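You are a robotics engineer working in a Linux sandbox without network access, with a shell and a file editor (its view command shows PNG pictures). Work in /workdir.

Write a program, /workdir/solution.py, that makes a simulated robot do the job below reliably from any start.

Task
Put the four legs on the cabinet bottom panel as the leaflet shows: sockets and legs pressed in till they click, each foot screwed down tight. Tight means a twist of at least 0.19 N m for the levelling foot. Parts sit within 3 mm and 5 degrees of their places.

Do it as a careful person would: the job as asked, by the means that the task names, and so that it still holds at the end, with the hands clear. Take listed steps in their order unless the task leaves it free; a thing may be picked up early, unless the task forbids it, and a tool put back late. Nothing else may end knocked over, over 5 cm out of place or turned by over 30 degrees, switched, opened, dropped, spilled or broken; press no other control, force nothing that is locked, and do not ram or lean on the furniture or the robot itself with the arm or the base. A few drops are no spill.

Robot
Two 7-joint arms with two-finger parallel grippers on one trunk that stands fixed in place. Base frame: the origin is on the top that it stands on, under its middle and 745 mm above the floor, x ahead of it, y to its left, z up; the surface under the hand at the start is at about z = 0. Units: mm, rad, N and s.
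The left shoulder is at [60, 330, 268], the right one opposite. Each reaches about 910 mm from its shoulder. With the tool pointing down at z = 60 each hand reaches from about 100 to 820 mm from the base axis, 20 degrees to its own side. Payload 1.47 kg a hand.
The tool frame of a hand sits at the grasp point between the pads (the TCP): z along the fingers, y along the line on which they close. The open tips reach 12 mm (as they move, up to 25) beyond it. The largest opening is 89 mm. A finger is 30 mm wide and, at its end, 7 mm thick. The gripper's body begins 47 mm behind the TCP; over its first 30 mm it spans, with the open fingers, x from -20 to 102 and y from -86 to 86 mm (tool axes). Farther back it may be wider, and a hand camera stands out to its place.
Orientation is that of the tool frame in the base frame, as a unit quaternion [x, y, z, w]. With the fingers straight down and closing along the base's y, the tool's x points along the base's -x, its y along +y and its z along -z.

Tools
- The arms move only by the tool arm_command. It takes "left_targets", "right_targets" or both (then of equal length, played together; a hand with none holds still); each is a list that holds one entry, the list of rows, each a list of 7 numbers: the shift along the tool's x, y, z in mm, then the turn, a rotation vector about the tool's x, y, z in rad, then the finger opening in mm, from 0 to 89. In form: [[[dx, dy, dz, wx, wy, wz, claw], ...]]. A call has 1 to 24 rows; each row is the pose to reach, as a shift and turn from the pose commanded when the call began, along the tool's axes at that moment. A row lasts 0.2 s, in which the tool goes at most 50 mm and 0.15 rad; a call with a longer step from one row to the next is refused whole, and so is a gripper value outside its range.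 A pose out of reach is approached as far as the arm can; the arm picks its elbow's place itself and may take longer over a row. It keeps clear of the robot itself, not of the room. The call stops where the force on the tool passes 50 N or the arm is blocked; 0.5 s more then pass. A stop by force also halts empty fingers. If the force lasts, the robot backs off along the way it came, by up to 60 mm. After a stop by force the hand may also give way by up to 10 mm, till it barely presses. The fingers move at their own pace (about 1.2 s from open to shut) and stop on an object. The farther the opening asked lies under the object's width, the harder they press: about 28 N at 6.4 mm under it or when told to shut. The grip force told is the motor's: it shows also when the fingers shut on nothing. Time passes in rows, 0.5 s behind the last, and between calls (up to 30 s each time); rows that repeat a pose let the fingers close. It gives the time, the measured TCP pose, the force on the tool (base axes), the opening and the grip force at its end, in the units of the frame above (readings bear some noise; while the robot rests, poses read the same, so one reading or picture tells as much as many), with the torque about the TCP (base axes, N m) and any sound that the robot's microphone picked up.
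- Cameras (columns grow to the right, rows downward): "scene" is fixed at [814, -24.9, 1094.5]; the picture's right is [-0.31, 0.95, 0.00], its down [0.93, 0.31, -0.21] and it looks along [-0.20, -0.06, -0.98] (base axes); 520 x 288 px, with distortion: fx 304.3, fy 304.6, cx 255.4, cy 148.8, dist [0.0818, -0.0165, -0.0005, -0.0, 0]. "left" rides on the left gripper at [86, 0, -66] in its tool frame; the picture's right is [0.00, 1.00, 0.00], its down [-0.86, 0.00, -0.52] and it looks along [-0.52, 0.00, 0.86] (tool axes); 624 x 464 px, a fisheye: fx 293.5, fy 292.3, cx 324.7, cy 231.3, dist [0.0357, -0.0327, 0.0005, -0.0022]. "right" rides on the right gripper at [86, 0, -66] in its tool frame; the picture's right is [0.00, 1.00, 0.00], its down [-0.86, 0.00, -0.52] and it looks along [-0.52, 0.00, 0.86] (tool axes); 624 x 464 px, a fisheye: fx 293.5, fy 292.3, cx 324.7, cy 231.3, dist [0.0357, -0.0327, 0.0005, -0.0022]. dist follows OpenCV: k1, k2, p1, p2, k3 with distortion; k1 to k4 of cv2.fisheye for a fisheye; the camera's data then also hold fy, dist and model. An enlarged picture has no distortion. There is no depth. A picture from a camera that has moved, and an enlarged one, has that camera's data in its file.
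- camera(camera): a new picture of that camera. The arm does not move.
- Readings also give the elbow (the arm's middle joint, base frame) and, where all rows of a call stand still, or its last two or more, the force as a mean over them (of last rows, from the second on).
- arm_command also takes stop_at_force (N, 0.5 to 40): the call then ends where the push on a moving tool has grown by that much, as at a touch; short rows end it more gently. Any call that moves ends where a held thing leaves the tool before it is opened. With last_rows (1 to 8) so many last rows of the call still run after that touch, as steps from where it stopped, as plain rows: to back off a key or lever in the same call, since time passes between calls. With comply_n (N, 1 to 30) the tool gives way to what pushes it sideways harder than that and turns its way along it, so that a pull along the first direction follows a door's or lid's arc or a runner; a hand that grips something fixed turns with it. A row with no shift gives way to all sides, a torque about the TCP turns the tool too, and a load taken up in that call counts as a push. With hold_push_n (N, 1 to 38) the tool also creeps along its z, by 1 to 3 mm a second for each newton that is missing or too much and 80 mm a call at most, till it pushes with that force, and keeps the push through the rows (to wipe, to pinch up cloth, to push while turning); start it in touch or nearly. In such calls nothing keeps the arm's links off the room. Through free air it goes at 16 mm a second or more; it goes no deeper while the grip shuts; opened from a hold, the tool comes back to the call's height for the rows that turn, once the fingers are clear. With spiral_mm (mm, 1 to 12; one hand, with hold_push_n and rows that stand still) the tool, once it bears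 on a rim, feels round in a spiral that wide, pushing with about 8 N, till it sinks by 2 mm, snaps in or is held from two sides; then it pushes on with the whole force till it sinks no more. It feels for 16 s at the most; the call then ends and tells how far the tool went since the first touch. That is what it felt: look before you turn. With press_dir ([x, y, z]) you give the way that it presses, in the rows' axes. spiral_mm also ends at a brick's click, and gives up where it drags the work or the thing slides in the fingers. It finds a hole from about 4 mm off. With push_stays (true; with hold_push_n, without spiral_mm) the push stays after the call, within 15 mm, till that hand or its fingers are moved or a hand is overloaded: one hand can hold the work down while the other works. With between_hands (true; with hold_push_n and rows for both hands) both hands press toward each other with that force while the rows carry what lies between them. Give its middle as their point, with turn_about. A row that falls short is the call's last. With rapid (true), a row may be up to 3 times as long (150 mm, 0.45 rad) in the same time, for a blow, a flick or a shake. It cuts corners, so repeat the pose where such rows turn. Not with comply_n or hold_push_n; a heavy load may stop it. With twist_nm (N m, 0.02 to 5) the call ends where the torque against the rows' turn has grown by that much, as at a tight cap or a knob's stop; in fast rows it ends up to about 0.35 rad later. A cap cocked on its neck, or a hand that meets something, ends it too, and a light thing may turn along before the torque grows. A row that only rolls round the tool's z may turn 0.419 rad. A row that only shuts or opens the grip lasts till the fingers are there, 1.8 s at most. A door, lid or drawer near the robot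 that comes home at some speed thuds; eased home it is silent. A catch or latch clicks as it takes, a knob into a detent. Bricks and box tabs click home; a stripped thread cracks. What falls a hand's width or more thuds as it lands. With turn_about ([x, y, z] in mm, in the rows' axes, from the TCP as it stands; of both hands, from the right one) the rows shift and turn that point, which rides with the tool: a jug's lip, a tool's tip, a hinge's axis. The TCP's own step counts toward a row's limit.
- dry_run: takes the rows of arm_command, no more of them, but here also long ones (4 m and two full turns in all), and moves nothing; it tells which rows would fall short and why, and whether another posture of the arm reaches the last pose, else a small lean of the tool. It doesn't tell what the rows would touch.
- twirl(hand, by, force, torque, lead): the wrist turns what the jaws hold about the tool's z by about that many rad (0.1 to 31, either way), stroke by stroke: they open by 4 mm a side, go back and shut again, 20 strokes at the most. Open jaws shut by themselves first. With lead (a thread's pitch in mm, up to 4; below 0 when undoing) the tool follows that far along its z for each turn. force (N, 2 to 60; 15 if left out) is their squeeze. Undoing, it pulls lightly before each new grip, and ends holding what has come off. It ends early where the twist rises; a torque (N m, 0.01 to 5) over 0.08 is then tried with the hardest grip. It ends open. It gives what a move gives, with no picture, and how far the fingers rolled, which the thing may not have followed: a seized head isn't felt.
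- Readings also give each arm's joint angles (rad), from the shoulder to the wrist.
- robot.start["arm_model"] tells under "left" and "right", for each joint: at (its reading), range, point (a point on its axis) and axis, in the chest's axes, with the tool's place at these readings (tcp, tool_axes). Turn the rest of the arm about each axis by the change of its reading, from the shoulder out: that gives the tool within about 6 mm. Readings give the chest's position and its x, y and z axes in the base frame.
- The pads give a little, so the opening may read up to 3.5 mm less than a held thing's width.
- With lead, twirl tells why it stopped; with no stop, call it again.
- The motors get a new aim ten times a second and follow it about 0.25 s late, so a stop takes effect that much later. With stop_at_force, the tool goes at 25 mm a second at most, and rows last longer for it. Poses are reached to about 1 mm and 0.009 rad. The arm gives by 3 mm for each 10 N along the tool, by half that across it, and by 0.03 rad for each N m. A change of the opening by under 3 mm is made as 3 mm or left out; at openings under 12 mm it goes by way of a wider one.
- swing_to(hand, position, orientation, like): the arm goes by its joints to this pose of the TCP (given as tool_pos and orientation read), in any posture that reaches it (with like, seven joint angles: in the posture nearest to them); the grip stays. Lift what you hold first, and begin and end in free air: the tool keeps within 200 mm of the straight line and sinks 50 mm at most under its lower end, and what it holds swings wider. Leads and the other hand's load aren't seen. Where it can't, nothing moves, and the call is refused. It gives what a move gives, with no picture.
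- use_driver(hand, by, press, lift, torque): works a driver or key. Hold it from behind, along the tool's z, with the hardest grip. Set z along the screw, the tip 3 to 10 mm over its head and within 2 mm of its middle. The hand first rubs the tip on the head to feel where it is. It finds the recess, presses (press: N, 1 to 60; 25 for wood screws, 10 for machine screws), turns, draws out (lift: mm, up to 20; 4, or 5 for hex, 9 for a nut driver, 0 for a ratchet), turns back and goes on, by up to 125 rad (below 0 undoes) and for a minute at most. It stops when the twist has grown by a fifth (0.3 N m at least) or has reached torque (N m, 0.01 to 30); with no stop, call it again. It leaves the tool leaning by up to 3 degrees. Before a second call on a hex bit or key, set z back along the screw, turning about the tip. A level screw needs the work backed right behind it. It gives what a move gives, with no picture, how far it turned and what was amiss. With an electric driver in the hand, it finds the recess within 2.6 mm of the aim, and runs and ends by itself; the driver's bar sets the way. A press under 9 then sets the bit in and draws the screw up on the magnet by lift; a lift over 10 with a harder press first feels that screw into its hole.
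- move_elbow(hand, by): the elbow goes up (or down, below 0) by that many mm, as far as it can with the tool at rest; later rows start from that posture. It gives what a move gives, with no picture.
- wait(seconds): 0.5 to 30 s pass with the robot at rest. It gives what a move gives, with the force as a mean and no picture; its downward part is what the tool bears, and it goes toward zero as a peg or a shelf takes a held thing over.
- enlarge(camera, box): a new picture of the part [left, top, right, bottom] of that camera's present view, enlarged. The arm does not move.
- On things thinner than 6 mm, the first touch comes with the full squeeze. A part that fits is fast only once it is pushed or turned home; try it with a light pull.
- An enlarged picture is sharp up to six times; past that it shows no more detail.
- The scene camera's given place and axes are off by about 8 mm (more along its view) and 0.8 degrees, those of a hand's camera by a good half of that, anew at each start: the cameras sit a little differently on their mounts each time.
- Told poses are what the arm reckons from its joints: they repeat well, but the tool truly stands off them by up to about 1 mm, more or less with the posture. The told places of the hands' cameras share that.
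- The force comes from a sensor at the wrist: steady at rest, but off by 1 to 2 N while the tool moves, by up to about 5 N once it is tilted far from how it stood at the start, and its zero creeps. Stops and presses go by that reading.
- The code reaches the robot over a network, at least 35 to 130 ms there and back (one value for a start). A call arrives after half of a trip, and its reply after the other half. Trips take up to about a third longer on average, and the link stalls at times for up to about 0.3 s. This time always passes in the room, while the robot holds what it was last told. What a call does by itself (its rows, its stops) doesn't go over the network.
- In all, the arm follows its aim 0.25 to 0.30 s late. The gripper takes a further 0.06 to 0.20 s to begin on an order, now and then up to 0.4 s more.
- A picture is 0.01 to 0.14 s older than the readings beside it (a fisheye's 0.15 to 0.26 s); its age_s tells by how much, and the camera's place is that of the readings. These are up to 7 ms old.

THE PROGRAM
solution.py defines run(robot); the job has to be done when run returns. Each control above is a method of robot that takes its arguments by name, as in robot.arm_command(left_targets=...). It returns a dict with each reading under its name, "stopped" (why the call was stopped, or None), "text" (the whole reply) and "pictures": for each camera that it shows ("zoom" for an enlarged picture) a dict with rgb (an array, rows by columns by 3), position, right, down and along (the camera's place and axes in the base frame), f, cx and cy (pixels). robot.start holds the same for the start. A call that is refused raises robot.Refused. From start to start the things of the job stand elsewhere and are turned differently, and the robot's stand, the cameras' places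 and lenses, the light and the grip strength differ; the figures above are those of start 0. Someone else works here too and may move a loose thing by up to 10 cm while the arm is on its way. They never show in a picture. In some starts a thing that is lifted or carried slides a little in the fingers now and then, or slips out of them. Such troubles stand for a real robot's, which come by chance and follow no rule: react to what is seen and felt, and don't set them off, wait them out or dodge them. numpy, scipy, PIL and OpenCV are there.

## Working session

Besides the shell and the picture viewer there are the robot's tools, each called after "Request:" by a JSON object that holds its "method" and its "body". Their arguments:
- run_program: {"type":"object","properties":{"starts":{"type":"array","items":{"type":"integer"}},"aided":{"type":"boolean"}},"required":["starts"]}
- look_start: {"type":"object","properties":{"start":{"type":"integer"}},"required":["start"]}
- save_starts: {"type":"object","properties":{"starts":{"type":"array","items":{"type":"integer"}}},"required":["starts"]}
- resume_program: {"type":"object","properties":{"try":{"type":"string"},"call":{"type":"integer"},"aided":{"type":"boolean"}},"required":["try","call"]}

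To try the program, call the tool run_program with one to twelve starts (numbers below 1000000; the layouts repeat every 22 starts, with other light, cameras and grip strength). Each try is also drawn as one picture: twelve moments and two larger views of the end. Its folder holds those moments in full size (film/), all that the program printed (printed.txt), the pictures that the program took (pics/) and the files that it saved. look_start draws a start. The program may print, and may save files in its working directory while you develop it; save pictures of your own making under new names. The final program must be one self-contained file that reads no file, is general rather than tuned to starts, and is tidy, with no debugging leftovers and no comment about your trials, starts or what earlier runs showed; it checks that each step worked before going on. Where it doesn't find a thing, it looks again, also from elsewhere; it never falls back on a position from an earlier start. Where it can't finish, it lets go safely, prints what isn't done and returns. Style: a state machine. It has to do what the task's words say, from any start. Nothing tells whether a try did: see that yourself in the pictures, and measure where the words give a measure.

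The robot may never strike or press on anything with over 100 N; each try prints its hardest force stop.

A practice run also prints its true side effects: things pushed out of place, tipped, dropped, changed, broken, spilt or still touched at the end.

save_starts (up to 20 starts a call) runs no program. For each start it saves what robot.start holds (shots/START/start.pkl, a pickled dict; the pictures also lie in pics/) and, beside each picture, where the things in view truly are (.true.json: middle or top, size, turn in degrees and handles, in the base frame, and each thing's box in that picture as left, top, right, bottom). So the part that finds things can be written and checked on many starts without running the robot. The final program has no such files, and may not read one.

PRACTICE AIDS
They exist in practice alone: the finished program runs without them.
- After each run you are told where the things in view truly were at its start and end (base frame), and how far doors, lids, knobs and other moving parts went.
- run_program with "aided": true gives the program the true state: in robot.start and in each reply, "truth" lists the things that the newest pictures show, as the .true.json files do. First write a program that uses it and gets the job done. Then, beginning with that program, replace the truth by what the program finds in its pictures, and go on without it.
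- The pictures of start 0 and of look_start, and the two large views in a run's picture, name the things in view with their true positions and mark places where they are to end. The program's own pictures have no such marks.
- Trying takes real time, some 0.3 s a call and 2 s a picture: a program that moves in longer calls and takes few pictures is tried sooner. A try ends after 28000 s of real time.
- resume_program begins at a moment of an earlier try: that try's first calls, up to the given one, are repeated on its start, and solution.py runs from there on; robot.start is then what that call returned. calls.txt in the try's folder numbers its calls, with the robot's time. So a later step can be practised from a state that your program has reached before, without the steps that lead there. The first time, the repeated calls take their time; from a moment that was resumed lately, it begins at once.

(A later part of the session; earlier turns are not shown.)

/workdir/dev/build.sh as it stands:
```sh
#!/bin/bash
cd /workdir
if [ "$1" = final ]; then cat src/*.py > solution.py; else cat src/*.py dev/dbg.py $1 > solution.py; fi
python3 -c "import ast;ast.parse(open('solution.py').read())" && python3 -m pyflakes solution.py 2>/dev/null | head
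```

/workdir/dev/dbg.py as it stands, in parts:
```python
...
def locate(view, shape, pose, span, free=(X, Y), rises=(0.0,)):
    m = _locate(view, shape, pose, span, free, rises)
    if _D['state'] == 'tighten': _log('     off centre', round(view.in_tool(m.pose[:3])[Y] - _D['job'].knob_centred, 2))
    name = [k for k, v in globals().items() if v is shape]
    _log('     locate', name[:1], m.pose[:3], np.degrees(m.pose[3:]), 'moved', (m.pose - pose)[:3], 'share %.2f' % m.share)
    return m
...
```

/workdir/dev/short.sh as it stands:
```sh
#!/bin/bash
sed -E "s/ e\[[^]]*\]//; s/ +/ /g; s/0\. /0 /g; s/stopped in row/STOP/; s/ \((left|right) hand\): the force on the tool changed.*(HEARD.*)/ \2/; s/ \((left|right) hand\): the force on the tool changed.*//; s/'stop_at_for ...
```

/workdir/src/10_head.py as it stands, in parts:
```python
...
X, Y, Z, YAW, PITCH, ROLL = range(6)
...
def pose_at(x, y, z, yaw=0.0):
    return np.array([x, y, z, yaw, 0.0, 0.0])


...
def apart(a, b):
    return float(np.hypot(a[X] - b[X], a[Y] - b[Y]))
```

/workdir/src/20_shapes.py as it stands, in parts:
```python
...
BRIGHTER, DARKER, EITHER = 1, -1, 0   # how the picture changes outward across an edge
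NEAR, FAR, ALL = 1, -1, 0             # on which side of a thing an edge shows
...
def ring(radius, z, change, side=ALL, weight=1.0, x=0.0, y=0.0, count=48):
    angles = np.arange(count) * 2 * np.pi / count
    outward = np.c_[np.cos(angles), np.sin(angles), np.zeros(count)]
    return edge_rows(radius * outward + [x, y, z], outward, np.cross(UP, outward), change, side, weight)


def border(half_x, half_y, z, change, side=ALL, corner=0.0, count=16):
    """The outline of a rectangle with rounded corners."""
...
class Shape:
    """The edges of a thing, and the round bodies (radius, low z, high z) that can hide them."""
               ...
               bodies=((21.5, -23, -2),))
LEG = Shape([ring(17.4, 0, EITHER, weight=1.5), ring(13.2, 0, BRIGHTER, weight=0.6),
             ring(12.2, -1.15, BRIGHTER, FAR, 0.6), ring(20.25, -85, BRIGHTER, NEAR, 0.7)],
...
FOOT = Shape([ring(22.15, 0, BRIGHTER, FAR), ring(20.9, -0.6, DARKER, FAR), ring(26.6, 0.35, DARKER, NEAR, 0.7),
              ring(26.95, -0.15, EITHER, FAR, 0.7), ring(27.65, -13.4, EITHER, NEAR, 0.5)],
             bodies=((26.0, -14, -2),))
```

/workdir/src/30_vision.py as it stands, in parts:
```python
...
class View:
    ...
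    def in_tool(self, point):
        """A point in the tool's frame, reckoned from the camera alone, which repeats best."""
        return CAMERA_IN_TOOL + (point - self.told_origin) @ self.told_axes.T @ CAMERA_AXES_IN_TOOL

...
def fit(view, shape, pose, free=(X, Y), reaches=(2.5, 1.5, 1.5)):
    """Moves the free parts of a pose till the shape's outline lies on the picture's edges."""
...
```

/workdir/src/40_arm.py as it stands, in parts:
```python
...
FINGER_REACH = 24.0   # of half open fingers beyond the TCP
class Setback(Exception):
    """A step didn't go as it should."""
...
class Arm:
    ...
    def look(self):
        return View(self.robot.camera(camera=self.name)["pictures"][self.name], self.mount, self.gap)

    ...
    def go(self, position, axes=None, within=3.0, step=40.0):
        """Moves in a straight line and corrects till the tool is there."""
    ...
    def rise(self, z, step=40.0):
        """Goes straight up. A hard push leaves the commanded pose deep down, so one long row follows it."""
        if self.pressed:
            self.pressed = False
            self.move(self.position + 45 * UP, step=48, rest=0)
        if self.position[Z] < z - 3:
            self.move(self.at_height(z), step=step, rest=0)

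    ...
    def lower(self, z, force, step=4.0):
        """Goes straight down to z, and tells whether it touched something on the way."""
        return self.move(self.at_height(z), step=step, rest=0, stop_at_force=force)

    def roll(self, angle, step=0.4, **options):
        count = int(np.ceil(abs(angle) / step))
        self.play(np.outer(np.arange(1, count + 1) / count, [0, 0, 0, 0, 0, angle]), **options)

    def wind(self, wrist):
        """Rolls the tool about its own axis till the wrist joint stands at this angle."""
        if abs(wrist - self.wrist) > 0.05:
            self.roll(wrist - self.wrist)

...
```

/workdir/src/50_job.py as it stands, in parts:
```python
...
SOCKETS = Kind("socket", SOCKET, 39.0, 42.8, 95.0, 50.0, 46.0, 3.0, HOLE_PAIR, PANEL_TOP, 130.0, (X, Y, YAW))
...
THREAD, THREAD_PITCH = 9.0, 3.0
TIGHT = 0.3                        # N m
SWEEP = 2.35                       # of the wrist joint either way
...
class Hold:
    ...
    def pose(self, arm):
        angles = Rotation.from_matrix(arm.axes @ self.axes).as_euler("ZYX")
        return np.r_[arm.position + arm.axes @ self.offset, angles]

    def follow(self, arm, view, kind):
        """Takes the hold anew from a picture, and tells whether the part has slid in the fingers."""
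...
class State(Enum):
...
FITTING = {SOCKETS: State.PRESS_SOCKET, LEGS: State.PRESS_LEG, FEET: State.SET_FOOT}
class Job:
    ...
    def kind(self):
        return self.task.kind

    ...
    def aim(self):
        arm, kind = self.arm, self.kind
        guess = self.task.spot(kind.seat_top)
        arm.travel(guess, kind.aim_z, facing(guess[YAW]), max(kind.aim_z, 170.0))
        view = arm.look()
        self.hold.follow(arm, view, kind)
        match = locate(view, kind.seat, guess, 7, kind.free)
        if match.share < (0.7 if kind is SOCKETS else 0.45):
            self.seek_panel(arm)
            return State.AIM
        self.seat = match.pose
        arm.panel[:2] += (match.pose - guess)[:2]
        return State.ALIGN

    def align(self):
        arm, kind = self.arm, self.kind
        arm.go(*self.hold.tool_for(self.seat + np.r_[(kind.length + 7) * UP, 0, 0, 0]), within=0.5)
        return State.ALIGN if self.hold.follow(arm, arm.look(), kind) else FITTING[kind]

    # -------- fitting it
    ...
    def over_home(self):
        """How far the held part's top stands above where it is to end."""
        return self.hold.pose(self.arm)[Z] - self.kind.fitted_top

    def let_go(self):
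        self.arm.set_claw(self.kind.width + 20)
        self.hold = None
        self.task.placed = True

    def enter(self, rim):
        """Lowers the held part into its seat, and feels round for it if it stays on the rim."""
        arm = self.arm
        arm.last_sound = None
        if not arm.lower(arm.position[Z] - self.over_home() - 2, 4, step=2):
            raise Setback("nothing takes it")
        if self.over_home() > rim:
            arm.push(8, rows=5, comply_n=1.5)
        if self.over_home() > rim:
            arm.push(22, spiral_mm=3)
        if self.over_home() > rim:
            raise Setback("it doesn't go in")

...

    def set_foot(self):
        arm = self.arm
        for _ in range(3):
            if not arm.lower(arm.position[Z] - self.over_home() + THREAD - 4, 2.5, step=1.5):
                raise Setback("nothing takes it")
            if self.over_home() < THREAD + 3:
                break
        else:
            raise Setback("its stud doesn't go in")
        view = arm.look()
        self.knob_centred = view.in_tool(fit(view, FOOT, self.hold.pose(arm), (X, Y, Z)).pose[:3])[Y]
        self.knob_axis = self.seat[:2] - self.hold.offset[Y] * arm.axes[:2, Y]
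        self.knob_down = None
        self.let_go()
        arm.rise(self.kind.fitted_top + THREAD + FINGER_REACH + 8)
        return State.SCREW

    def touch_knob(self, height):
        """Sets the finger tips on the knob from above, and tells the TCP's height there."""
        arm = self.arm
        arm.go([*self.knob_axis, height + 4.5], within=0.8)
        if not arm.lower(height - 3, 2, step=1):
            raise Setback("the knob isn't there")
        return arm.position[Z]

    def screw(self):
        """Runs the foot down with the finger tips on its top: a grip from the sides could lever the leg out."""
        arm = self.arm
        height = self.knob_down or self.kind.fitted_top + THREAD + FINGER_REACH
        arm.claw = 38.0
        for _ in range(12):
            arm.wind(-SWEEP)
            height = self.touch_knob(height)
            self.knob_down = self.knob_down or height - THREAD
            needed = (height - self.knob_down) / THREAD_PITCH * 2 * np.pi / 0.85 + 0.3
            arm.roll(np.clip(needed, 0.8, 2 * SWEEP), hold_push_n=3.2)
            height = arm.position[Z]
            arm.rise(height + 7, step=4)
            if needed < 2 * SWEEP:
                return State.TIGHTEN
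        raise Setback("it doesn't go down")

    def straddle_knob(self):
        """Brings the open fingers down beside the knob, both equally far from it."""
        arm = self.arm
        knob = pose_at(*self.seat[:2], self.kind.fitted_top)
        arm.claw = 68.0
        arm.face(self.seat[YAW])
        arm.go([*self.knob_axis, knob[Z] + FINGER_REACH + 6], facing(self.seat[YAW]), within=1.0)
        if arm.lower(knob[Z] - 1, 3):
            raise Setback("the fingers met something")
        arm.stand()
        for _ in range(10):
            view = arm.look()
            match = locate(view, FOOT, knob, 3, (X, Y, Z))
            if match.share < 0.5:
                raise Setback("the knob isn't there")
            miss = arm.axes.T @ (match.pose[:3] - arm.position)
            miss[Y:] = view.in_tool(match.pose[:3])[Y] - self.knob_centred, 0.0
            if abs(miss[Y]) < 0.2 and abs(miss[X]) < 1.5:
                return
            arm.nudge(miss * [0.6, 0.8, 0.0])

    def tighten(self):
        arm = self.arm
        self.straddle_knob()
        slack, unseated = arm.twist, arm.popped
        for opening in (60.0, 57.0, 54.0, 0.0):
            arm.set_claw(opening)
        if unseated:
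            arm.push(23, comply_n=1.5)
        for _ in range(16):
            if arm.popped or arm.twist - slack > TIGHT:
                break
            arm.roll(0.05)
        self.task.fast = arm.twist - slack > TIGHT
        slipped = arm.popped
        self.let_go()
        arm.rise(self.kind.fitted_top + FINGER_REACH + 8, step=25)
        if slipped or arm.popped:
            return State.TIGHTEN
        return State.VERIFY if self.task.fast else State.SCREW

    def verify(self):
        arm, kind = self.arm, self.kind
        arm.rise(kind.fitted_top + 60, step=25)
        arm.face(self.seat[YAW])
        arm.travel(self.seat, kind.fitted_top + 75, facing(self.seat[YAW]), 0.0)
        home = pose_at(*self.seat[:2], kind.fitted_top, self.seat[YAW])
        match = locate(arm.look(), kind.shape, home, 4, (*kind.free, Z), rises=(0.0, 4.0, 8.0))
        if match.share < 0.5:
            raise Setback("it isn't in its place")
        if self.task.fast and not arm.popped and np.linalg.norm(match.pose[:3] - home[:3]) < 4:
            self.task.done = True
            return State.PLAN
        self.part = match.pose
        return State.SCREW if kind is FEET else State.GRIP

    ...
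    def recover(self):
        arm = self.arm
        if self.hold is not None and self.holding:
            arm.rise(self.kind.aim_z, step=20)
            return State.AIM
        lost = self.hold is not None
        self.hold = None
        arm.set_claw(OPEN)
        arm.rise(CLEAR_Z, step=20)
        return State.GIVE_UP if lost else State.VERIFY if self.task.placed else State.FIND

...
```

```bash
cd /workdir && python3 - <<'EOF'
import re
p='src/20_shapes.py'; s=open(p).read()
s=s.replace('''LEG = Shape([ring(17.4''','''FLANGE = Shape([border(25.6, 29.3, -28, BRIGHTER, NEAR, 13, 10)])
LEG = Shape([ring(17.4''')
open(p,'w').write(s)
p='src/50_job.py'; s=open(p).read()
s=s.replace("TIGHT = 0.3                        # N m","TIGHT = 0.25                       # N m")
s=s.replace('''        return State.ALIGN if self.hold.follow(arm, arm.look(), kind) else FITTING[kind]
''','''        view = arm.look()
        if kind is not SOCKETS and not self.over_socket(view):
            return State.AIM
        return State.ALIGN if self.hold.follow(arm, view, kind) else FITTING[kind]

    def over_socket(self, view):
        """Whether the socket under a held leg or foot still stands where it stood."""
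        socket = pose_at(*self.seat[:2], SOCKETS.fitted_top, self.arm.panel[YAW])
        match = locate(view, FLANGE, socket, 3)
        return match.share > 0.8 and apart(match.pose, socket) < 4
''')
a=s.index('    def set_foot(self):'); b=s.index('    def straddle_knob(self):')
s=s[:a]+'''    def set_foot(self):
        """Lets the foot go with its stud in the leg, short of the thread, where the grip could lever the leg out."""
        arm = self.arm
        for _ in range(3):
            arm.lower(arm.position[Z] - self.over_home() + THREAD + 4, 2.5, step=1.5)
            if self.over_home() < THREAD + 10.5:
                break
        else:
            raise Setback("its stud doesn't go in")
        view = arm.look()
        if not self.over_socket(view):
            raise Setback("nothing takes it")
        self.knob_centred = view.in_tool(fit(view, FOOT, self.hold.pose(arm), (X, Y, Z)).pose[:3])[Y]
        self.knob_axis = self.seat[:2] - self.hold.offset[Y] * arm.axes[:2, Y]
        self.knob_down = None
        self.let_go()
        arm.rise(self.kind.fitted_top + THREAD + FINGER_REACH + 16)
        return State.SCREW

    def touch_knob(self, highest, lowest):
        """Sets the finger tips on the knob from above, and tells the force that was read in free air."""
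        arm = self.arm
        arm.go([*self.knob_axis, highest + 4.5], within=0.8)
        in_air = arm.force[Z]
        if not arm.lower(lowest - 3, 1.5, step=1):
            raise Setback("the knob isn't there")
        return in_air

    def screw(self):
        """Runs the foot down with the finger tips on its top: a grip from the sides could lever the leg out."""
        arm = self.arm
        lowest = self.knob_down or self.kind.fitted_top + THREAD + FINGER_REACH
        highest = lowest + 10
        arm.claw = 38.0
        for _ in range(14):
            arm.wind(-SWEEP)
            in_air = self.touch_knob(highest, lowest)
            self.knob_down = self.knob_down or min(arm.position[Z], lowest + 2) - THREAD
            needed = (arm.position[Z] - self.knob_down) / THREAD_PITCH * 2 * np.pi / 0.75 + 0.3
            arm.roll(np.clip(needed, 0.8, 2 * SWEEP), hold_push_n=max(2.6 + in_air, 1.0))
            highest = lowest = arm.position[Z]
            arm.rise(highest + 7, step=4)
            if needed < 2 * SWEEP:
                return State.TIGHTEN
        raise Setback("it doesn't go down")

'''+s[b:]
s=s.replace("for opening in (60.0, 57.0, 54.0, 0.0):","for opening in (60.0, 57.0, 0.0):")
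s=s.replace("np.linalg.norm(match.pose[:3] - home[:3]) < 4:","np.linalg.norm(match.pose[:3] - home[:3]) < 6:")
open(p,'w').write(s)
EOF
grep -n "TIGHTEN the" -A32 runs/041_start44/log.txt | head -60 | dev/short.sh; grep -n "GRIP the" -A22 runs/041_start44/log.txt | head -50 | dev/short.sh
```

```text
415:TIGHTEN the far left foot
416- #292 393.4 l n4 [ 0 0 0 0 0 -1.51 68. ] -> [563.4, 94.6, 179.9] tilt[ 0 -2] F[-0.3, -0.3, 0.3] T[0.02, -0.06, 0.0] g68.5 j7 0.49 
417- #293 395.6 l n8 [ 0 -0.06 30.65 0 0 0 68. ] {saf: 3} -> [563.2, 94.3, 148.7] tilt[ 0 -2] F[-0.4, -0.2, 0.4] T[0.02, -0.08, 0.0] g68.5 j7 0.49 
418- #294 396.6 l n2 [ 0 0 0 0 0 0 68.] -> [563.3, 94.3, 149.2] tilt[ 0 -2] F[-0.3, -0.2, 0.4] T[0.02, -0.06, 0.0] g68.5 j7 0.49 
419- #295 look 61 left [('leg', [564.0, 95.0, 79.0], 90.0, 0), ('foot', [564.0, 95.0, 129.0], 110.0, 0)]
420- off centre -0.74
421- locate ['FOOT'] [563.33 94.85 149.82] [0 0 0.] moved [-0.32 0.17 -0.43] share 0.86
422- #296 398.1 l n4 [ 0.02 -0.59 0 0 0 0 68. ] -> [563.9, 94.9, 148.9] tilt[ 0 -2] F[-0.5, -0.4, 0.3] T[0.05, -0.09, 0.0] g68.5 j7 0.48 
423- #297 look 62 left [('leg', [564.0, 95.0, 79.0], 90.0, 0), ('foot', [564.0, 95.0, 129.0], 110.0, 0)]
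424- off centre -0.13
425- locate ['FOOT'] [563.32 94.72 149.71] [0 0 0.] moved [-0.32 0.04 -0.54] share 0.92
426- #298 399.5 l n2 [ 0 0 0 0 0 0 60.] -> [563.3, 95.6, 148.8] tilt[ 0 -2] F[-0.4, -0.2, 0.4] T[0.02, -0.07, 0.01] g60.3 j7 0.48 
427- #299 400.5 l n2 [ 0 0 0 0 0 0 57.] -> [563.3, 95.6, 148.8] tilt[ 0 -2] F[-0.4, -0.1, 0.2] T[0.01, -0.07, 0.01] g57.3 j7 0.48 
428- #300 401.5 l n2 [ 0 0 0 0 0 0 54.] -> [563.3, 95.1, 149.2] tilt[ 0 -2] F[-0.6, -0.5, 0.8] T[0.03, -0.07, 0.01] g55.6 j7 0.48 
429- #301 402.4 l n2 [0 0 0 0 0 0 0.] -> [563.3, 95.1, 149.2] tilt[ 0 -2] F[-0.5, -0.5, 0.5] T[0.03, -0.08, 0.01] g55.6 j7 0.48 
430- #302 403.2 l n1 [0 0 0 0 0 0.05 0 ] -> [563.4, 95.1, 149.2] tilt[ 0 -2] F[-0.6, -0.7, 0.3] T[0.04, -0.08, 0.19] g55.6 j7 0.45 
431- #303 404.0 l n1 [0 0 0 0 0 0.05 0 ] -> [563.4, 95.1, 149.2] tilt[ 0 -2] F[-0.6, -0.9, 0.1] T[0.1, -0.08, 0.19] g55.6 j7 0.40 
432- #304 404.8 l n1 [0 0 0 0 0 0.05 0 ] -> [563.4, 95.2, 149.2] tilt[ 0 -2] F[-0.6, 0.0, 0.4] T[0.0, -0.09, 0.25] g55.6 j7 0.35 
433- #305 405.5 l n1 [0 0 0 0 0 0.05 0 ] -> [563.4, 95.2, 149.2] tilt[ 0 -2] F[-0.7, -0.4, 0.2] T[0.03, -0.1, 0.29] g55.6 j7 0.30 
434- #306 406.3 l n1 [0 0 0 0 0 0.05 0 ] -> [563.4, 95.3, 149.1] tilt[ 0 -2] F[-0.7, -0.9, 0.4] T[0.08, -0.09, 0.33] g55.6 j7 0.26 
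435- #307 407.9 l n2 [ 0 0 0 0 0 0 75.3] -> [563.4, 95.3, 149.1] tilt[ 0 -2] F[-0.3, -0.3, 0.3] T[0.04, -0.07, 0.0] g75.2 j7 0.25 
436- #308 408.8 l n2 [ 0.01 0.07 -33.15 0 0 0 75.3 ] -> [563.3, 95.4, 182.3] tilt[ 2 -2] F[-0.4, -0.4, 0.4] T[0.05, -0.09, 0.01] g75.2 j7 0.24 
437-VERIFY the far left foot
438- #309 409.8 l n2 [ 0.06 0.05 -27.95 0 0 0 75.3 ] -> [563.9, 94.9, 210.6] tilt[ 2 -2] F[-0.3, -0.4, 0.0] T[0.04, -0.06, 0.01] g75.2 j7 0.24 
439- #310 410.6 l n1 [ 0 0 0 0 0 -0.25 75.3 ] -> [564.0, 95.0, 210.3] tilt[ 0 -4] F[-0.7, -0.2, 0.1] T[0.02, -0.12, 0.0] g75.2 j7 0.48 
440- #311 411.6 l n2 [ -0.36 0.38 -14.95 0 0 0 75.3 ] -> [563.4, 95.4, 224.6] tilt[ 2 -4] F[-0.8, -0.4, 0.1] T[0.05, -0.15, 0.0] g75.2 j7 0.47 
441- #312 look 63 left [('leg', [564.0, 95.0, 79.0], 90.0, 0), ('foot', [564.0, 95.0, 129.0], 96.0, 0)]
442- locate ['FOOT'] [563.72 95.11 149.68] [0.2 0 0 ] moved [ 0.07 0.43 -0.57] share 0.95
443-PLAN the far left foot
444-FIND the near left foot
445- #313 414.0 l n8 [ -77.23 -226.06 23.54 0 0 0 76. ] -> [485.0, 321.1, 200.8] tilt[ 0 -2] F[-0.5, -0.2, 0.3] T[0.01, -0.09, 0.0] g75.2 j7 0.02 
446- #314 415.1 l n3 [ 0.31 -0.1 77.3 0 0 0 76. ] -> [485.6, 320.9, 123.0] tilt[ 0 -2] F[-0.8, -0.3, 0.5] T[0.03, -0.13, 0.0] g75.2 j7 0.02 
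447- #315 look 64 left [('foot', [485.0, 321.0, 27.0], 90.0, 0)]
--
504:TIGHTEN the near left foot
505- #362 496.8 l n4 [ 0 0 0 0 0 -1.49 68. ] -> [403.2, 95.1, 181.0] tilt[ 2 -2] F[-0.4, -0.4, 0.3] T[0.04, -0.07, 0.01] g68.0 j7 0.56 
506- #363 499.0 l n8 [-0.06 -0.06 31.75 0 0 0 68. ] {saf: 3} -> [403.5, 95.2, 148.9] tilt[2 0] F[-0.3, -0.4, 0.3] T[0.03, -0.07, 0.01] g68.0 j7 0.57 
507- #364 499.9 l n2 [ 0 0 0 0 0 0 68.] -> [403.4, 95.3, 149.1] tilt[2 0] F[-0.3, -0.3, 0.0] T[0.03, -0.06, 0.01] g68.0 j7 0.57 
508- #365 look 69 left [('leg', [404.0, 95.0, 79.0], 90.0, 0), ('foot', [404.0, 95.0, 129.0], 109.0, 0)]
509- off centre 0.32
510- locate ['FOOT'] [403.67 94.6 150.2 ] [0 0 0.] moved [ 0.25 -0.29 -0.05] share 0.94
511- #366 501.4 l n4 [ 0.16 0.26 0 0 0 0 68. ] -> [403.4, 95.3, 148.9] tilt[2 0] F[-0.4, -0.4, 0.1] T[0.05, -0.09, 0.01] g68.0 j7 0.57 
512- #367 look 70 left [('leg', [404.0, 95.0, 79.0], 90.0, 0), ('foot', [404.0, 95.0, 129.0], 109.0, 0)]
513- off centre 0.32
514- locate ['FOOT'] [403.67 94.61 150.13] [0 0 0.] moved [ 0.24 -0.28 -0.12] share 0.94
515- #368 502.9 l n4 [ 0.16 0.26 0 0 0 0 68. ] -> [404.0, 94.4, 148.8] tilt[2 0] F[-0.3, -0.5, 0.4] T[0.07, -0.07, 0.01] g68.0 j7 0.57 
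516- #369 look 71 left [('leg', [404.0, 95.0, 79.0], 90.0, 0), ('foot', [404.0, 95.0, 129.0], 109.0, 0)]
517- off centre -0.31
518- locate ['FOOT'] [403.54 94.85 150.05] [0 0 0.] moved [ 0.12 -0.04 -0.2 ] share 0.90
519- #370 504.4 l n4 [-0.27 -0.25 0 0 0 0 68. ] -> [403.7, 94.6, 148.8] tilt[ 2 -2] F[-0.7, -0.5, 0.1] T[0.06, -0.12, 0.0] g68.0 j7 0.57 
520- #371 look 72 left [('leg', [404.0, 95.0, 79.0], 90.0, 0), ('foot', [404.0, 95.0, 129.0], 109.0, 0)]
521- off centre 0.01
522- locate ['FOOT'] [403.34 94.8 149.92] [0 0 0.] moved [-0.08 -0.09 -0.33] share 0.90
523- #372 505.7 l n2 [ 0 0 0 0 0 0 60.] -> [403.6, 94.6, 148.8] tilt[0 0] F[-0.8, -0.5, 0.2] T[0.06, -0.14, 0.01] g60.1 j7 0.57 
524- #373 506.6 l n2 [ 0 0 0 0 0 0 57.] -> [403.6, 94.5, 148.8] tilt[2 0] F[-0.5, -0.3, 0.0] T[0.04, -0.09, 0.0] g56.8 j7 0.57 
525- #374 507.6 l n2 [ 0 0 0 0 0 0 54.] -> [403.5, 94.6, 149.0] tilt[2 0] F[1.6, 1.1, 0.2] T[0.08, -0.11, -0.01] g55.6 j7 0.58 
526- #375 508.6 l n2 [0 0 0 0 0 0 0.] -> [403.6, 94.7, 149.1] tilt[2 0] F[-0.4, 0.1, 0.4] T[0.04, -0.13, 0.0] g55.6 j7 0.57 
527- #376 509.3 l n1 [0 0 0 0 0 0.05 0 ] -> [403.6, 94.7, 149.0] tilt[2 0] F[0.0, -0.4, 0.3] T[0.1, -0.09, 0.12] g55.6 j7 0.53 
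528- #377 510.1 l n1 [0 0 0 0 0 0.05 0 ] -> [403.5, 94.7, 149.0] tilt[2 0] F[1.8, 0.6, 0.0] T[0.12, -0.08, 0.15] g55.6 j7 0.48 
529- #378 510.9 l n1 [0 0 0 0 0 0.05 0 ] -> [403.6, 94.7, 149.0] tilt[2 0] F[0.4, -0.1, 0.0] T[0.05, -0.03, 0.18] g55.6 j7 0.43 
66:GRIP the far left socket
67- #57 69.2 l n3 [ 0.25 0.01 41.3 0 0 0 76. ] -> [580.6, 229.0, 84.2] tilt[2 0] F[0.0, 0.2, 0.3] T[-0.03, -0.01, 0.0] g76.0 j7 0.17 
68- #58 71.4 l n8 [-0.06 0 31.2 0 0 0 76. ] {saf: 6} -> [580.2, 229.1, 52.3] tilt[0 0] F[-0.4, 0.1, -0.1] T[-0.01, -0.07, 0.0] g76.0 j7 0.16 
69- #59 look 16 left [('leg socket', [580.0, 229.0, 31.0], 90.0, 0)]
70- locate ['SOCKET'] [579.83 228.9 49.81] [0.19 0 0 ] moved [-0.2 0.11 -0.19] share 0.95
71- #60 73.2 l n2 [0 0 0 0 0 0 0.] -> [580.2, 229.3, 52.4] tilt[2 0] F[-0.2, 0.1, 0.2] T[0.0, -0.01, 0.0] g42.8 j7 0.16 
72- #61 74.6 l n4 [ 0.06 0 -30 0 0 0 0 ] -> [580.3, 229.1, 83.0] tilt[2 0] F[-0.3, 0.2, -0.2] T[-0.04, -0.04, 0.0] g42.8 j7 0.17 
73-AIM the far left socket
74- #62 75.8 l n3 [ 0.17 0 -87. 0 0 0 0 ] -> [580.2, 229.2, 169.8] tilt[0 0] F[-0.2, 0.5, -0.3] T[-0.08, -0.04, 0.0] g42.8 j7 0.18 
75- #63 77.4 l n5 [-15.09 134. -0.2 0 0 0 0 ] -> [565.2, 94.7, 169.9] tilt[2 0] F[-0.3, 0.0, -0.6] T[-0.01, -0.05, 0.0] g42.8 j7 0.44 
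76- #64 78.4 l n2 [-0.17 -0.5 39.9 0 0 0 0 ] -> [565.1, 96.0, 130.0] tilt[2 0] F[-0.3, -0.2, -0.4] T[0.01, -0.05, 0.0] g42.8 j7 0.44 
77- #65 look 17 left [('leg socket', [565.0, 96.0, 108.0], 90.0, 0)]
78- held moved [-0.46 0.51 0.21] [0.37 0 0 ] share 0.84
79- locate ['HOLE_PAIR'] [564.88 94.99 18. ] [0.09 0 0 ] moved [-0.24 -0.21 0 ] share 1.00
80-ALIGN the far left socket
81- #66 79.7 l n3 [ 0.28 1.01 63.81 0 0 0 0 ] -> [565.6, 95.0, 66.0] tilt[2 0] F[-0.3, 0.1, -0.3] T[-0.02, -0.06, 0.0] g42.8 j7 0.45 
82- #67 look 18 left [('leg socket', [565.0, 95.0, 44.0], 90.0, 0)]
83- held moved [ 0.2 -0.42 -0.02] [-0.29 0 0 ] share 0.84
84-PRESS_SOCKET the far left socket
85- #68 81.9 l n10 [-0.04 0 19.79 0 0 0 0 ] {saf: 4} -> [565.4, 94.7, 56.5] tilt[ 2 -2] F[0.6, -0.4, -0.7] T[-0.03, -0.01, 0.0] g42.8 j7 0.45 STOP 7
86- #69 83.8 l n7 [0 0 0 0 0 0 0.] {push: 16, 'comply_n': 1.5} -> [566.0, 94.4, 52.8] tilt[8 0] F[-1.6, 0.3, 15.0] T[0.01, 0.08, 0.01] g42.8 j7 0.45 
87- #70 85.8 l n7 [0 0 0 0 0 0 0.] {push: 28, 'comply_n': 1.5} -> [565.5, 94.4, 46.8] tilt[10 0] F[-2.5, 1.1, 26.5] T[0.06, 0.21, -0.03] g42.8 j7 0.45 HEARD snap
88- #71 87.8 l n2 [ 0 0 0 0 0 0 62.8] -> [565.4, 94.0, 46.7] tilt[8 0] F[-0.1, 0.2, 0.1] T[-0.03, -0.02, 0.0] g62.9 j7 0.45 
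--
102:GRIP the near left socket
103- #80 96.6 l n3 [-0.87 0.03 41.4 0 0 0 76. ] -> [579.6, 321.5, 83.3] tilt[-4 0] F[-0.2, 0.0, 0.1] T[0.0, -0.04, 0.0] g76.0 j7 -0.02 
104- #81 98.8 l n8 [ 0.12 0 30.3 0 0 0 76. ] {saf: 6} -> [579.9, 321.5, 53.1] tilt[-4 0] F[0.0, -0.3, -0.1] T[0.03, -0.01, 0.0] g76.0 j7 -0.03 
105- #82 look 21 left [('leg socket', [580.0, 321.0, 31.0], 90.0, 0)]
106- locate ['SOCKET'] [579.92 320.89 50.73] [0.29 0 0 ] moved [-0.04 -0.08 0.73] share 0.94
107- #83 100.7 l n2 [0 0 0 0 0 0 0.] -> [579.4, 321.1, 53.3] tilt[-2 -2] F[-0.3, 0.1, 0.2] T[-0.02, -0.03, 0.0] g42.8 j7 -0.03 
108- #84 102.0 l n4 [ -0.06 0.06 -30 0 0 0 0 ] -> [579.4, 321.0, 83.2] tilt[-2 -2] F[0.3, 0.0, -0.3] T[-0.01, 0.03, 0.0] g42.8 j7 -0.02 
109-AIM the near left socket
110- #85 103.2 l n3 [ -0.17 0.17 -86.8 0 0 0 0 ] -> [579.6, 321.1, 169.8] tilt[-4 0] F[0.3, 0.2, -0.5] T[-0.04, 0.04, 0.01] g42.8 j7 -0.00 
111- #86 105.6 l n9 [-174.72 226.67 0.5 0 0 0 0 ] -> [404.3, 94.8, 170.4] tilt[-2 -2] F[-0.1, 0.0, -0.4] T[-0.01, -0.02, 0.0] g42.8 j7 0.58 
112- #87 106.7 l n3 [ 0.66 0.29 40.4 0 0 0 0 ] -> [404.8, 94.3, 129.6] tilt[-2 -2] F[0.1, 0.1, -0.4] T[-0.03, 0.01, 0.0] g42.8 j7 0.59 
113- #88 look 22 left [('leg socket', [406.0, 94.0, 107.0], 90.0, 0)]
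114- held moved [-0.01 0.14 -0.65] [0.26 0 0 ] share 0.83
115- locate ['HOLE_PAIR'] [404.41 94.95 18. ] [0.21 0 0 ] moved [-0.46 0.52 0 ] share 1.00
116-ALIGN the near left socket
117- #89 108.1 l n3 [-0.82 -0.77 61.65 0 0 0 0 ] -> [404.3, 95.2, 67.9] tilt[-2 -2] F[0.0, -0.2, -0.2] T[0.02, 0.0, 0.01] g42.8 j7 0.62 
118- #90 look 23 left [('leg socket', [405.0, 95.0, 45.0], 90.0, 0)]
119- held moved [ 0.14 0.14 -0.01] [0.17 0 0 ] share 0.85
120-PRESS_SOCKET the near left socket
121- #91 110.2 l n10 [ 0.04 -0.04 19.94 0 0 0 0 ] {saf: 4} -> [404.6, 94.4, 58.4] tilt[-2 -2] F[-0.3, 0.0, 0.6] T[0.01, 0.0, 0.04] g42.8 j7 0.63 STOP 7
122- #92 112.2 l n7 [0 0 0 0 0 0 0.] {push: 16, 'comply_n': 1.5} -> [404.2, 94.6, 54.1] tilt[ 4 -6] F[-2.3, 1.2, 14.7] T[0.04, 0.06, 0.06] g42.8 j7 0.63 
123- #93 114.2 l n7 [0 0 0 0 0 0 0.] {push: 28, 'comply_n': 1.5} -> [404.1, 94.4, 47.0] tilt[12 -4] F[-1.3, 1.0, 27.5] T[0.31, 0.17, 0.02] g42.8 j7 0.65 HEARD snap
124- #94 116.0 l n2 [ 0 0 0 0 0 0 62.8] -> [403.8, 94.5, 47.0] tilt[10 -2] F[-0.1, 0.2, 0.2] T[-0.03, -0.02, 0.01] g62.9 j7 0.65 
--
141:GRIP the far right socket
142- #105 127.8 r n3 [ 0.56 -0.2 40.8 0 0 0 76. ] -> [584.5, -383.6, 84.3] tilt[ 0 -2] F[-0.2, 0.3, 0.5] T[-0.05, -0.03, 0.0] g76.0 j7 -0.44 
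```

```bash
cd /workdir && python3 - <<'EOF'
p='src/50_job.py'; s=open(p).read()
s=s.replace('''        arm.last_sound = None
        if not arm.lower(arm.position[Z] - self.over_home() - 2, 4, step=2):''','''        arm.last_sound = None
        if self.task.placed:
            return
        if not arm.lower(arm.position[Z] - self.over_home() - 2, 4, step=2):''')
s=s.replace('''        if self.hold is not None and self.holding:
            arm.rise(self.kind.aim_z, step=20)
            return State.AIM
        lost = self.hold is not None
''','''        carried = self.hold is not None and not self.task.placed
        if carried and self.holding:
            arm.rise(self.kind.aim_z, step=20)
            return State.AIM
        lost = carried
''')
open(p,'w').write(s)
EOF
dev/build.sh
```

```text
(no output)
```

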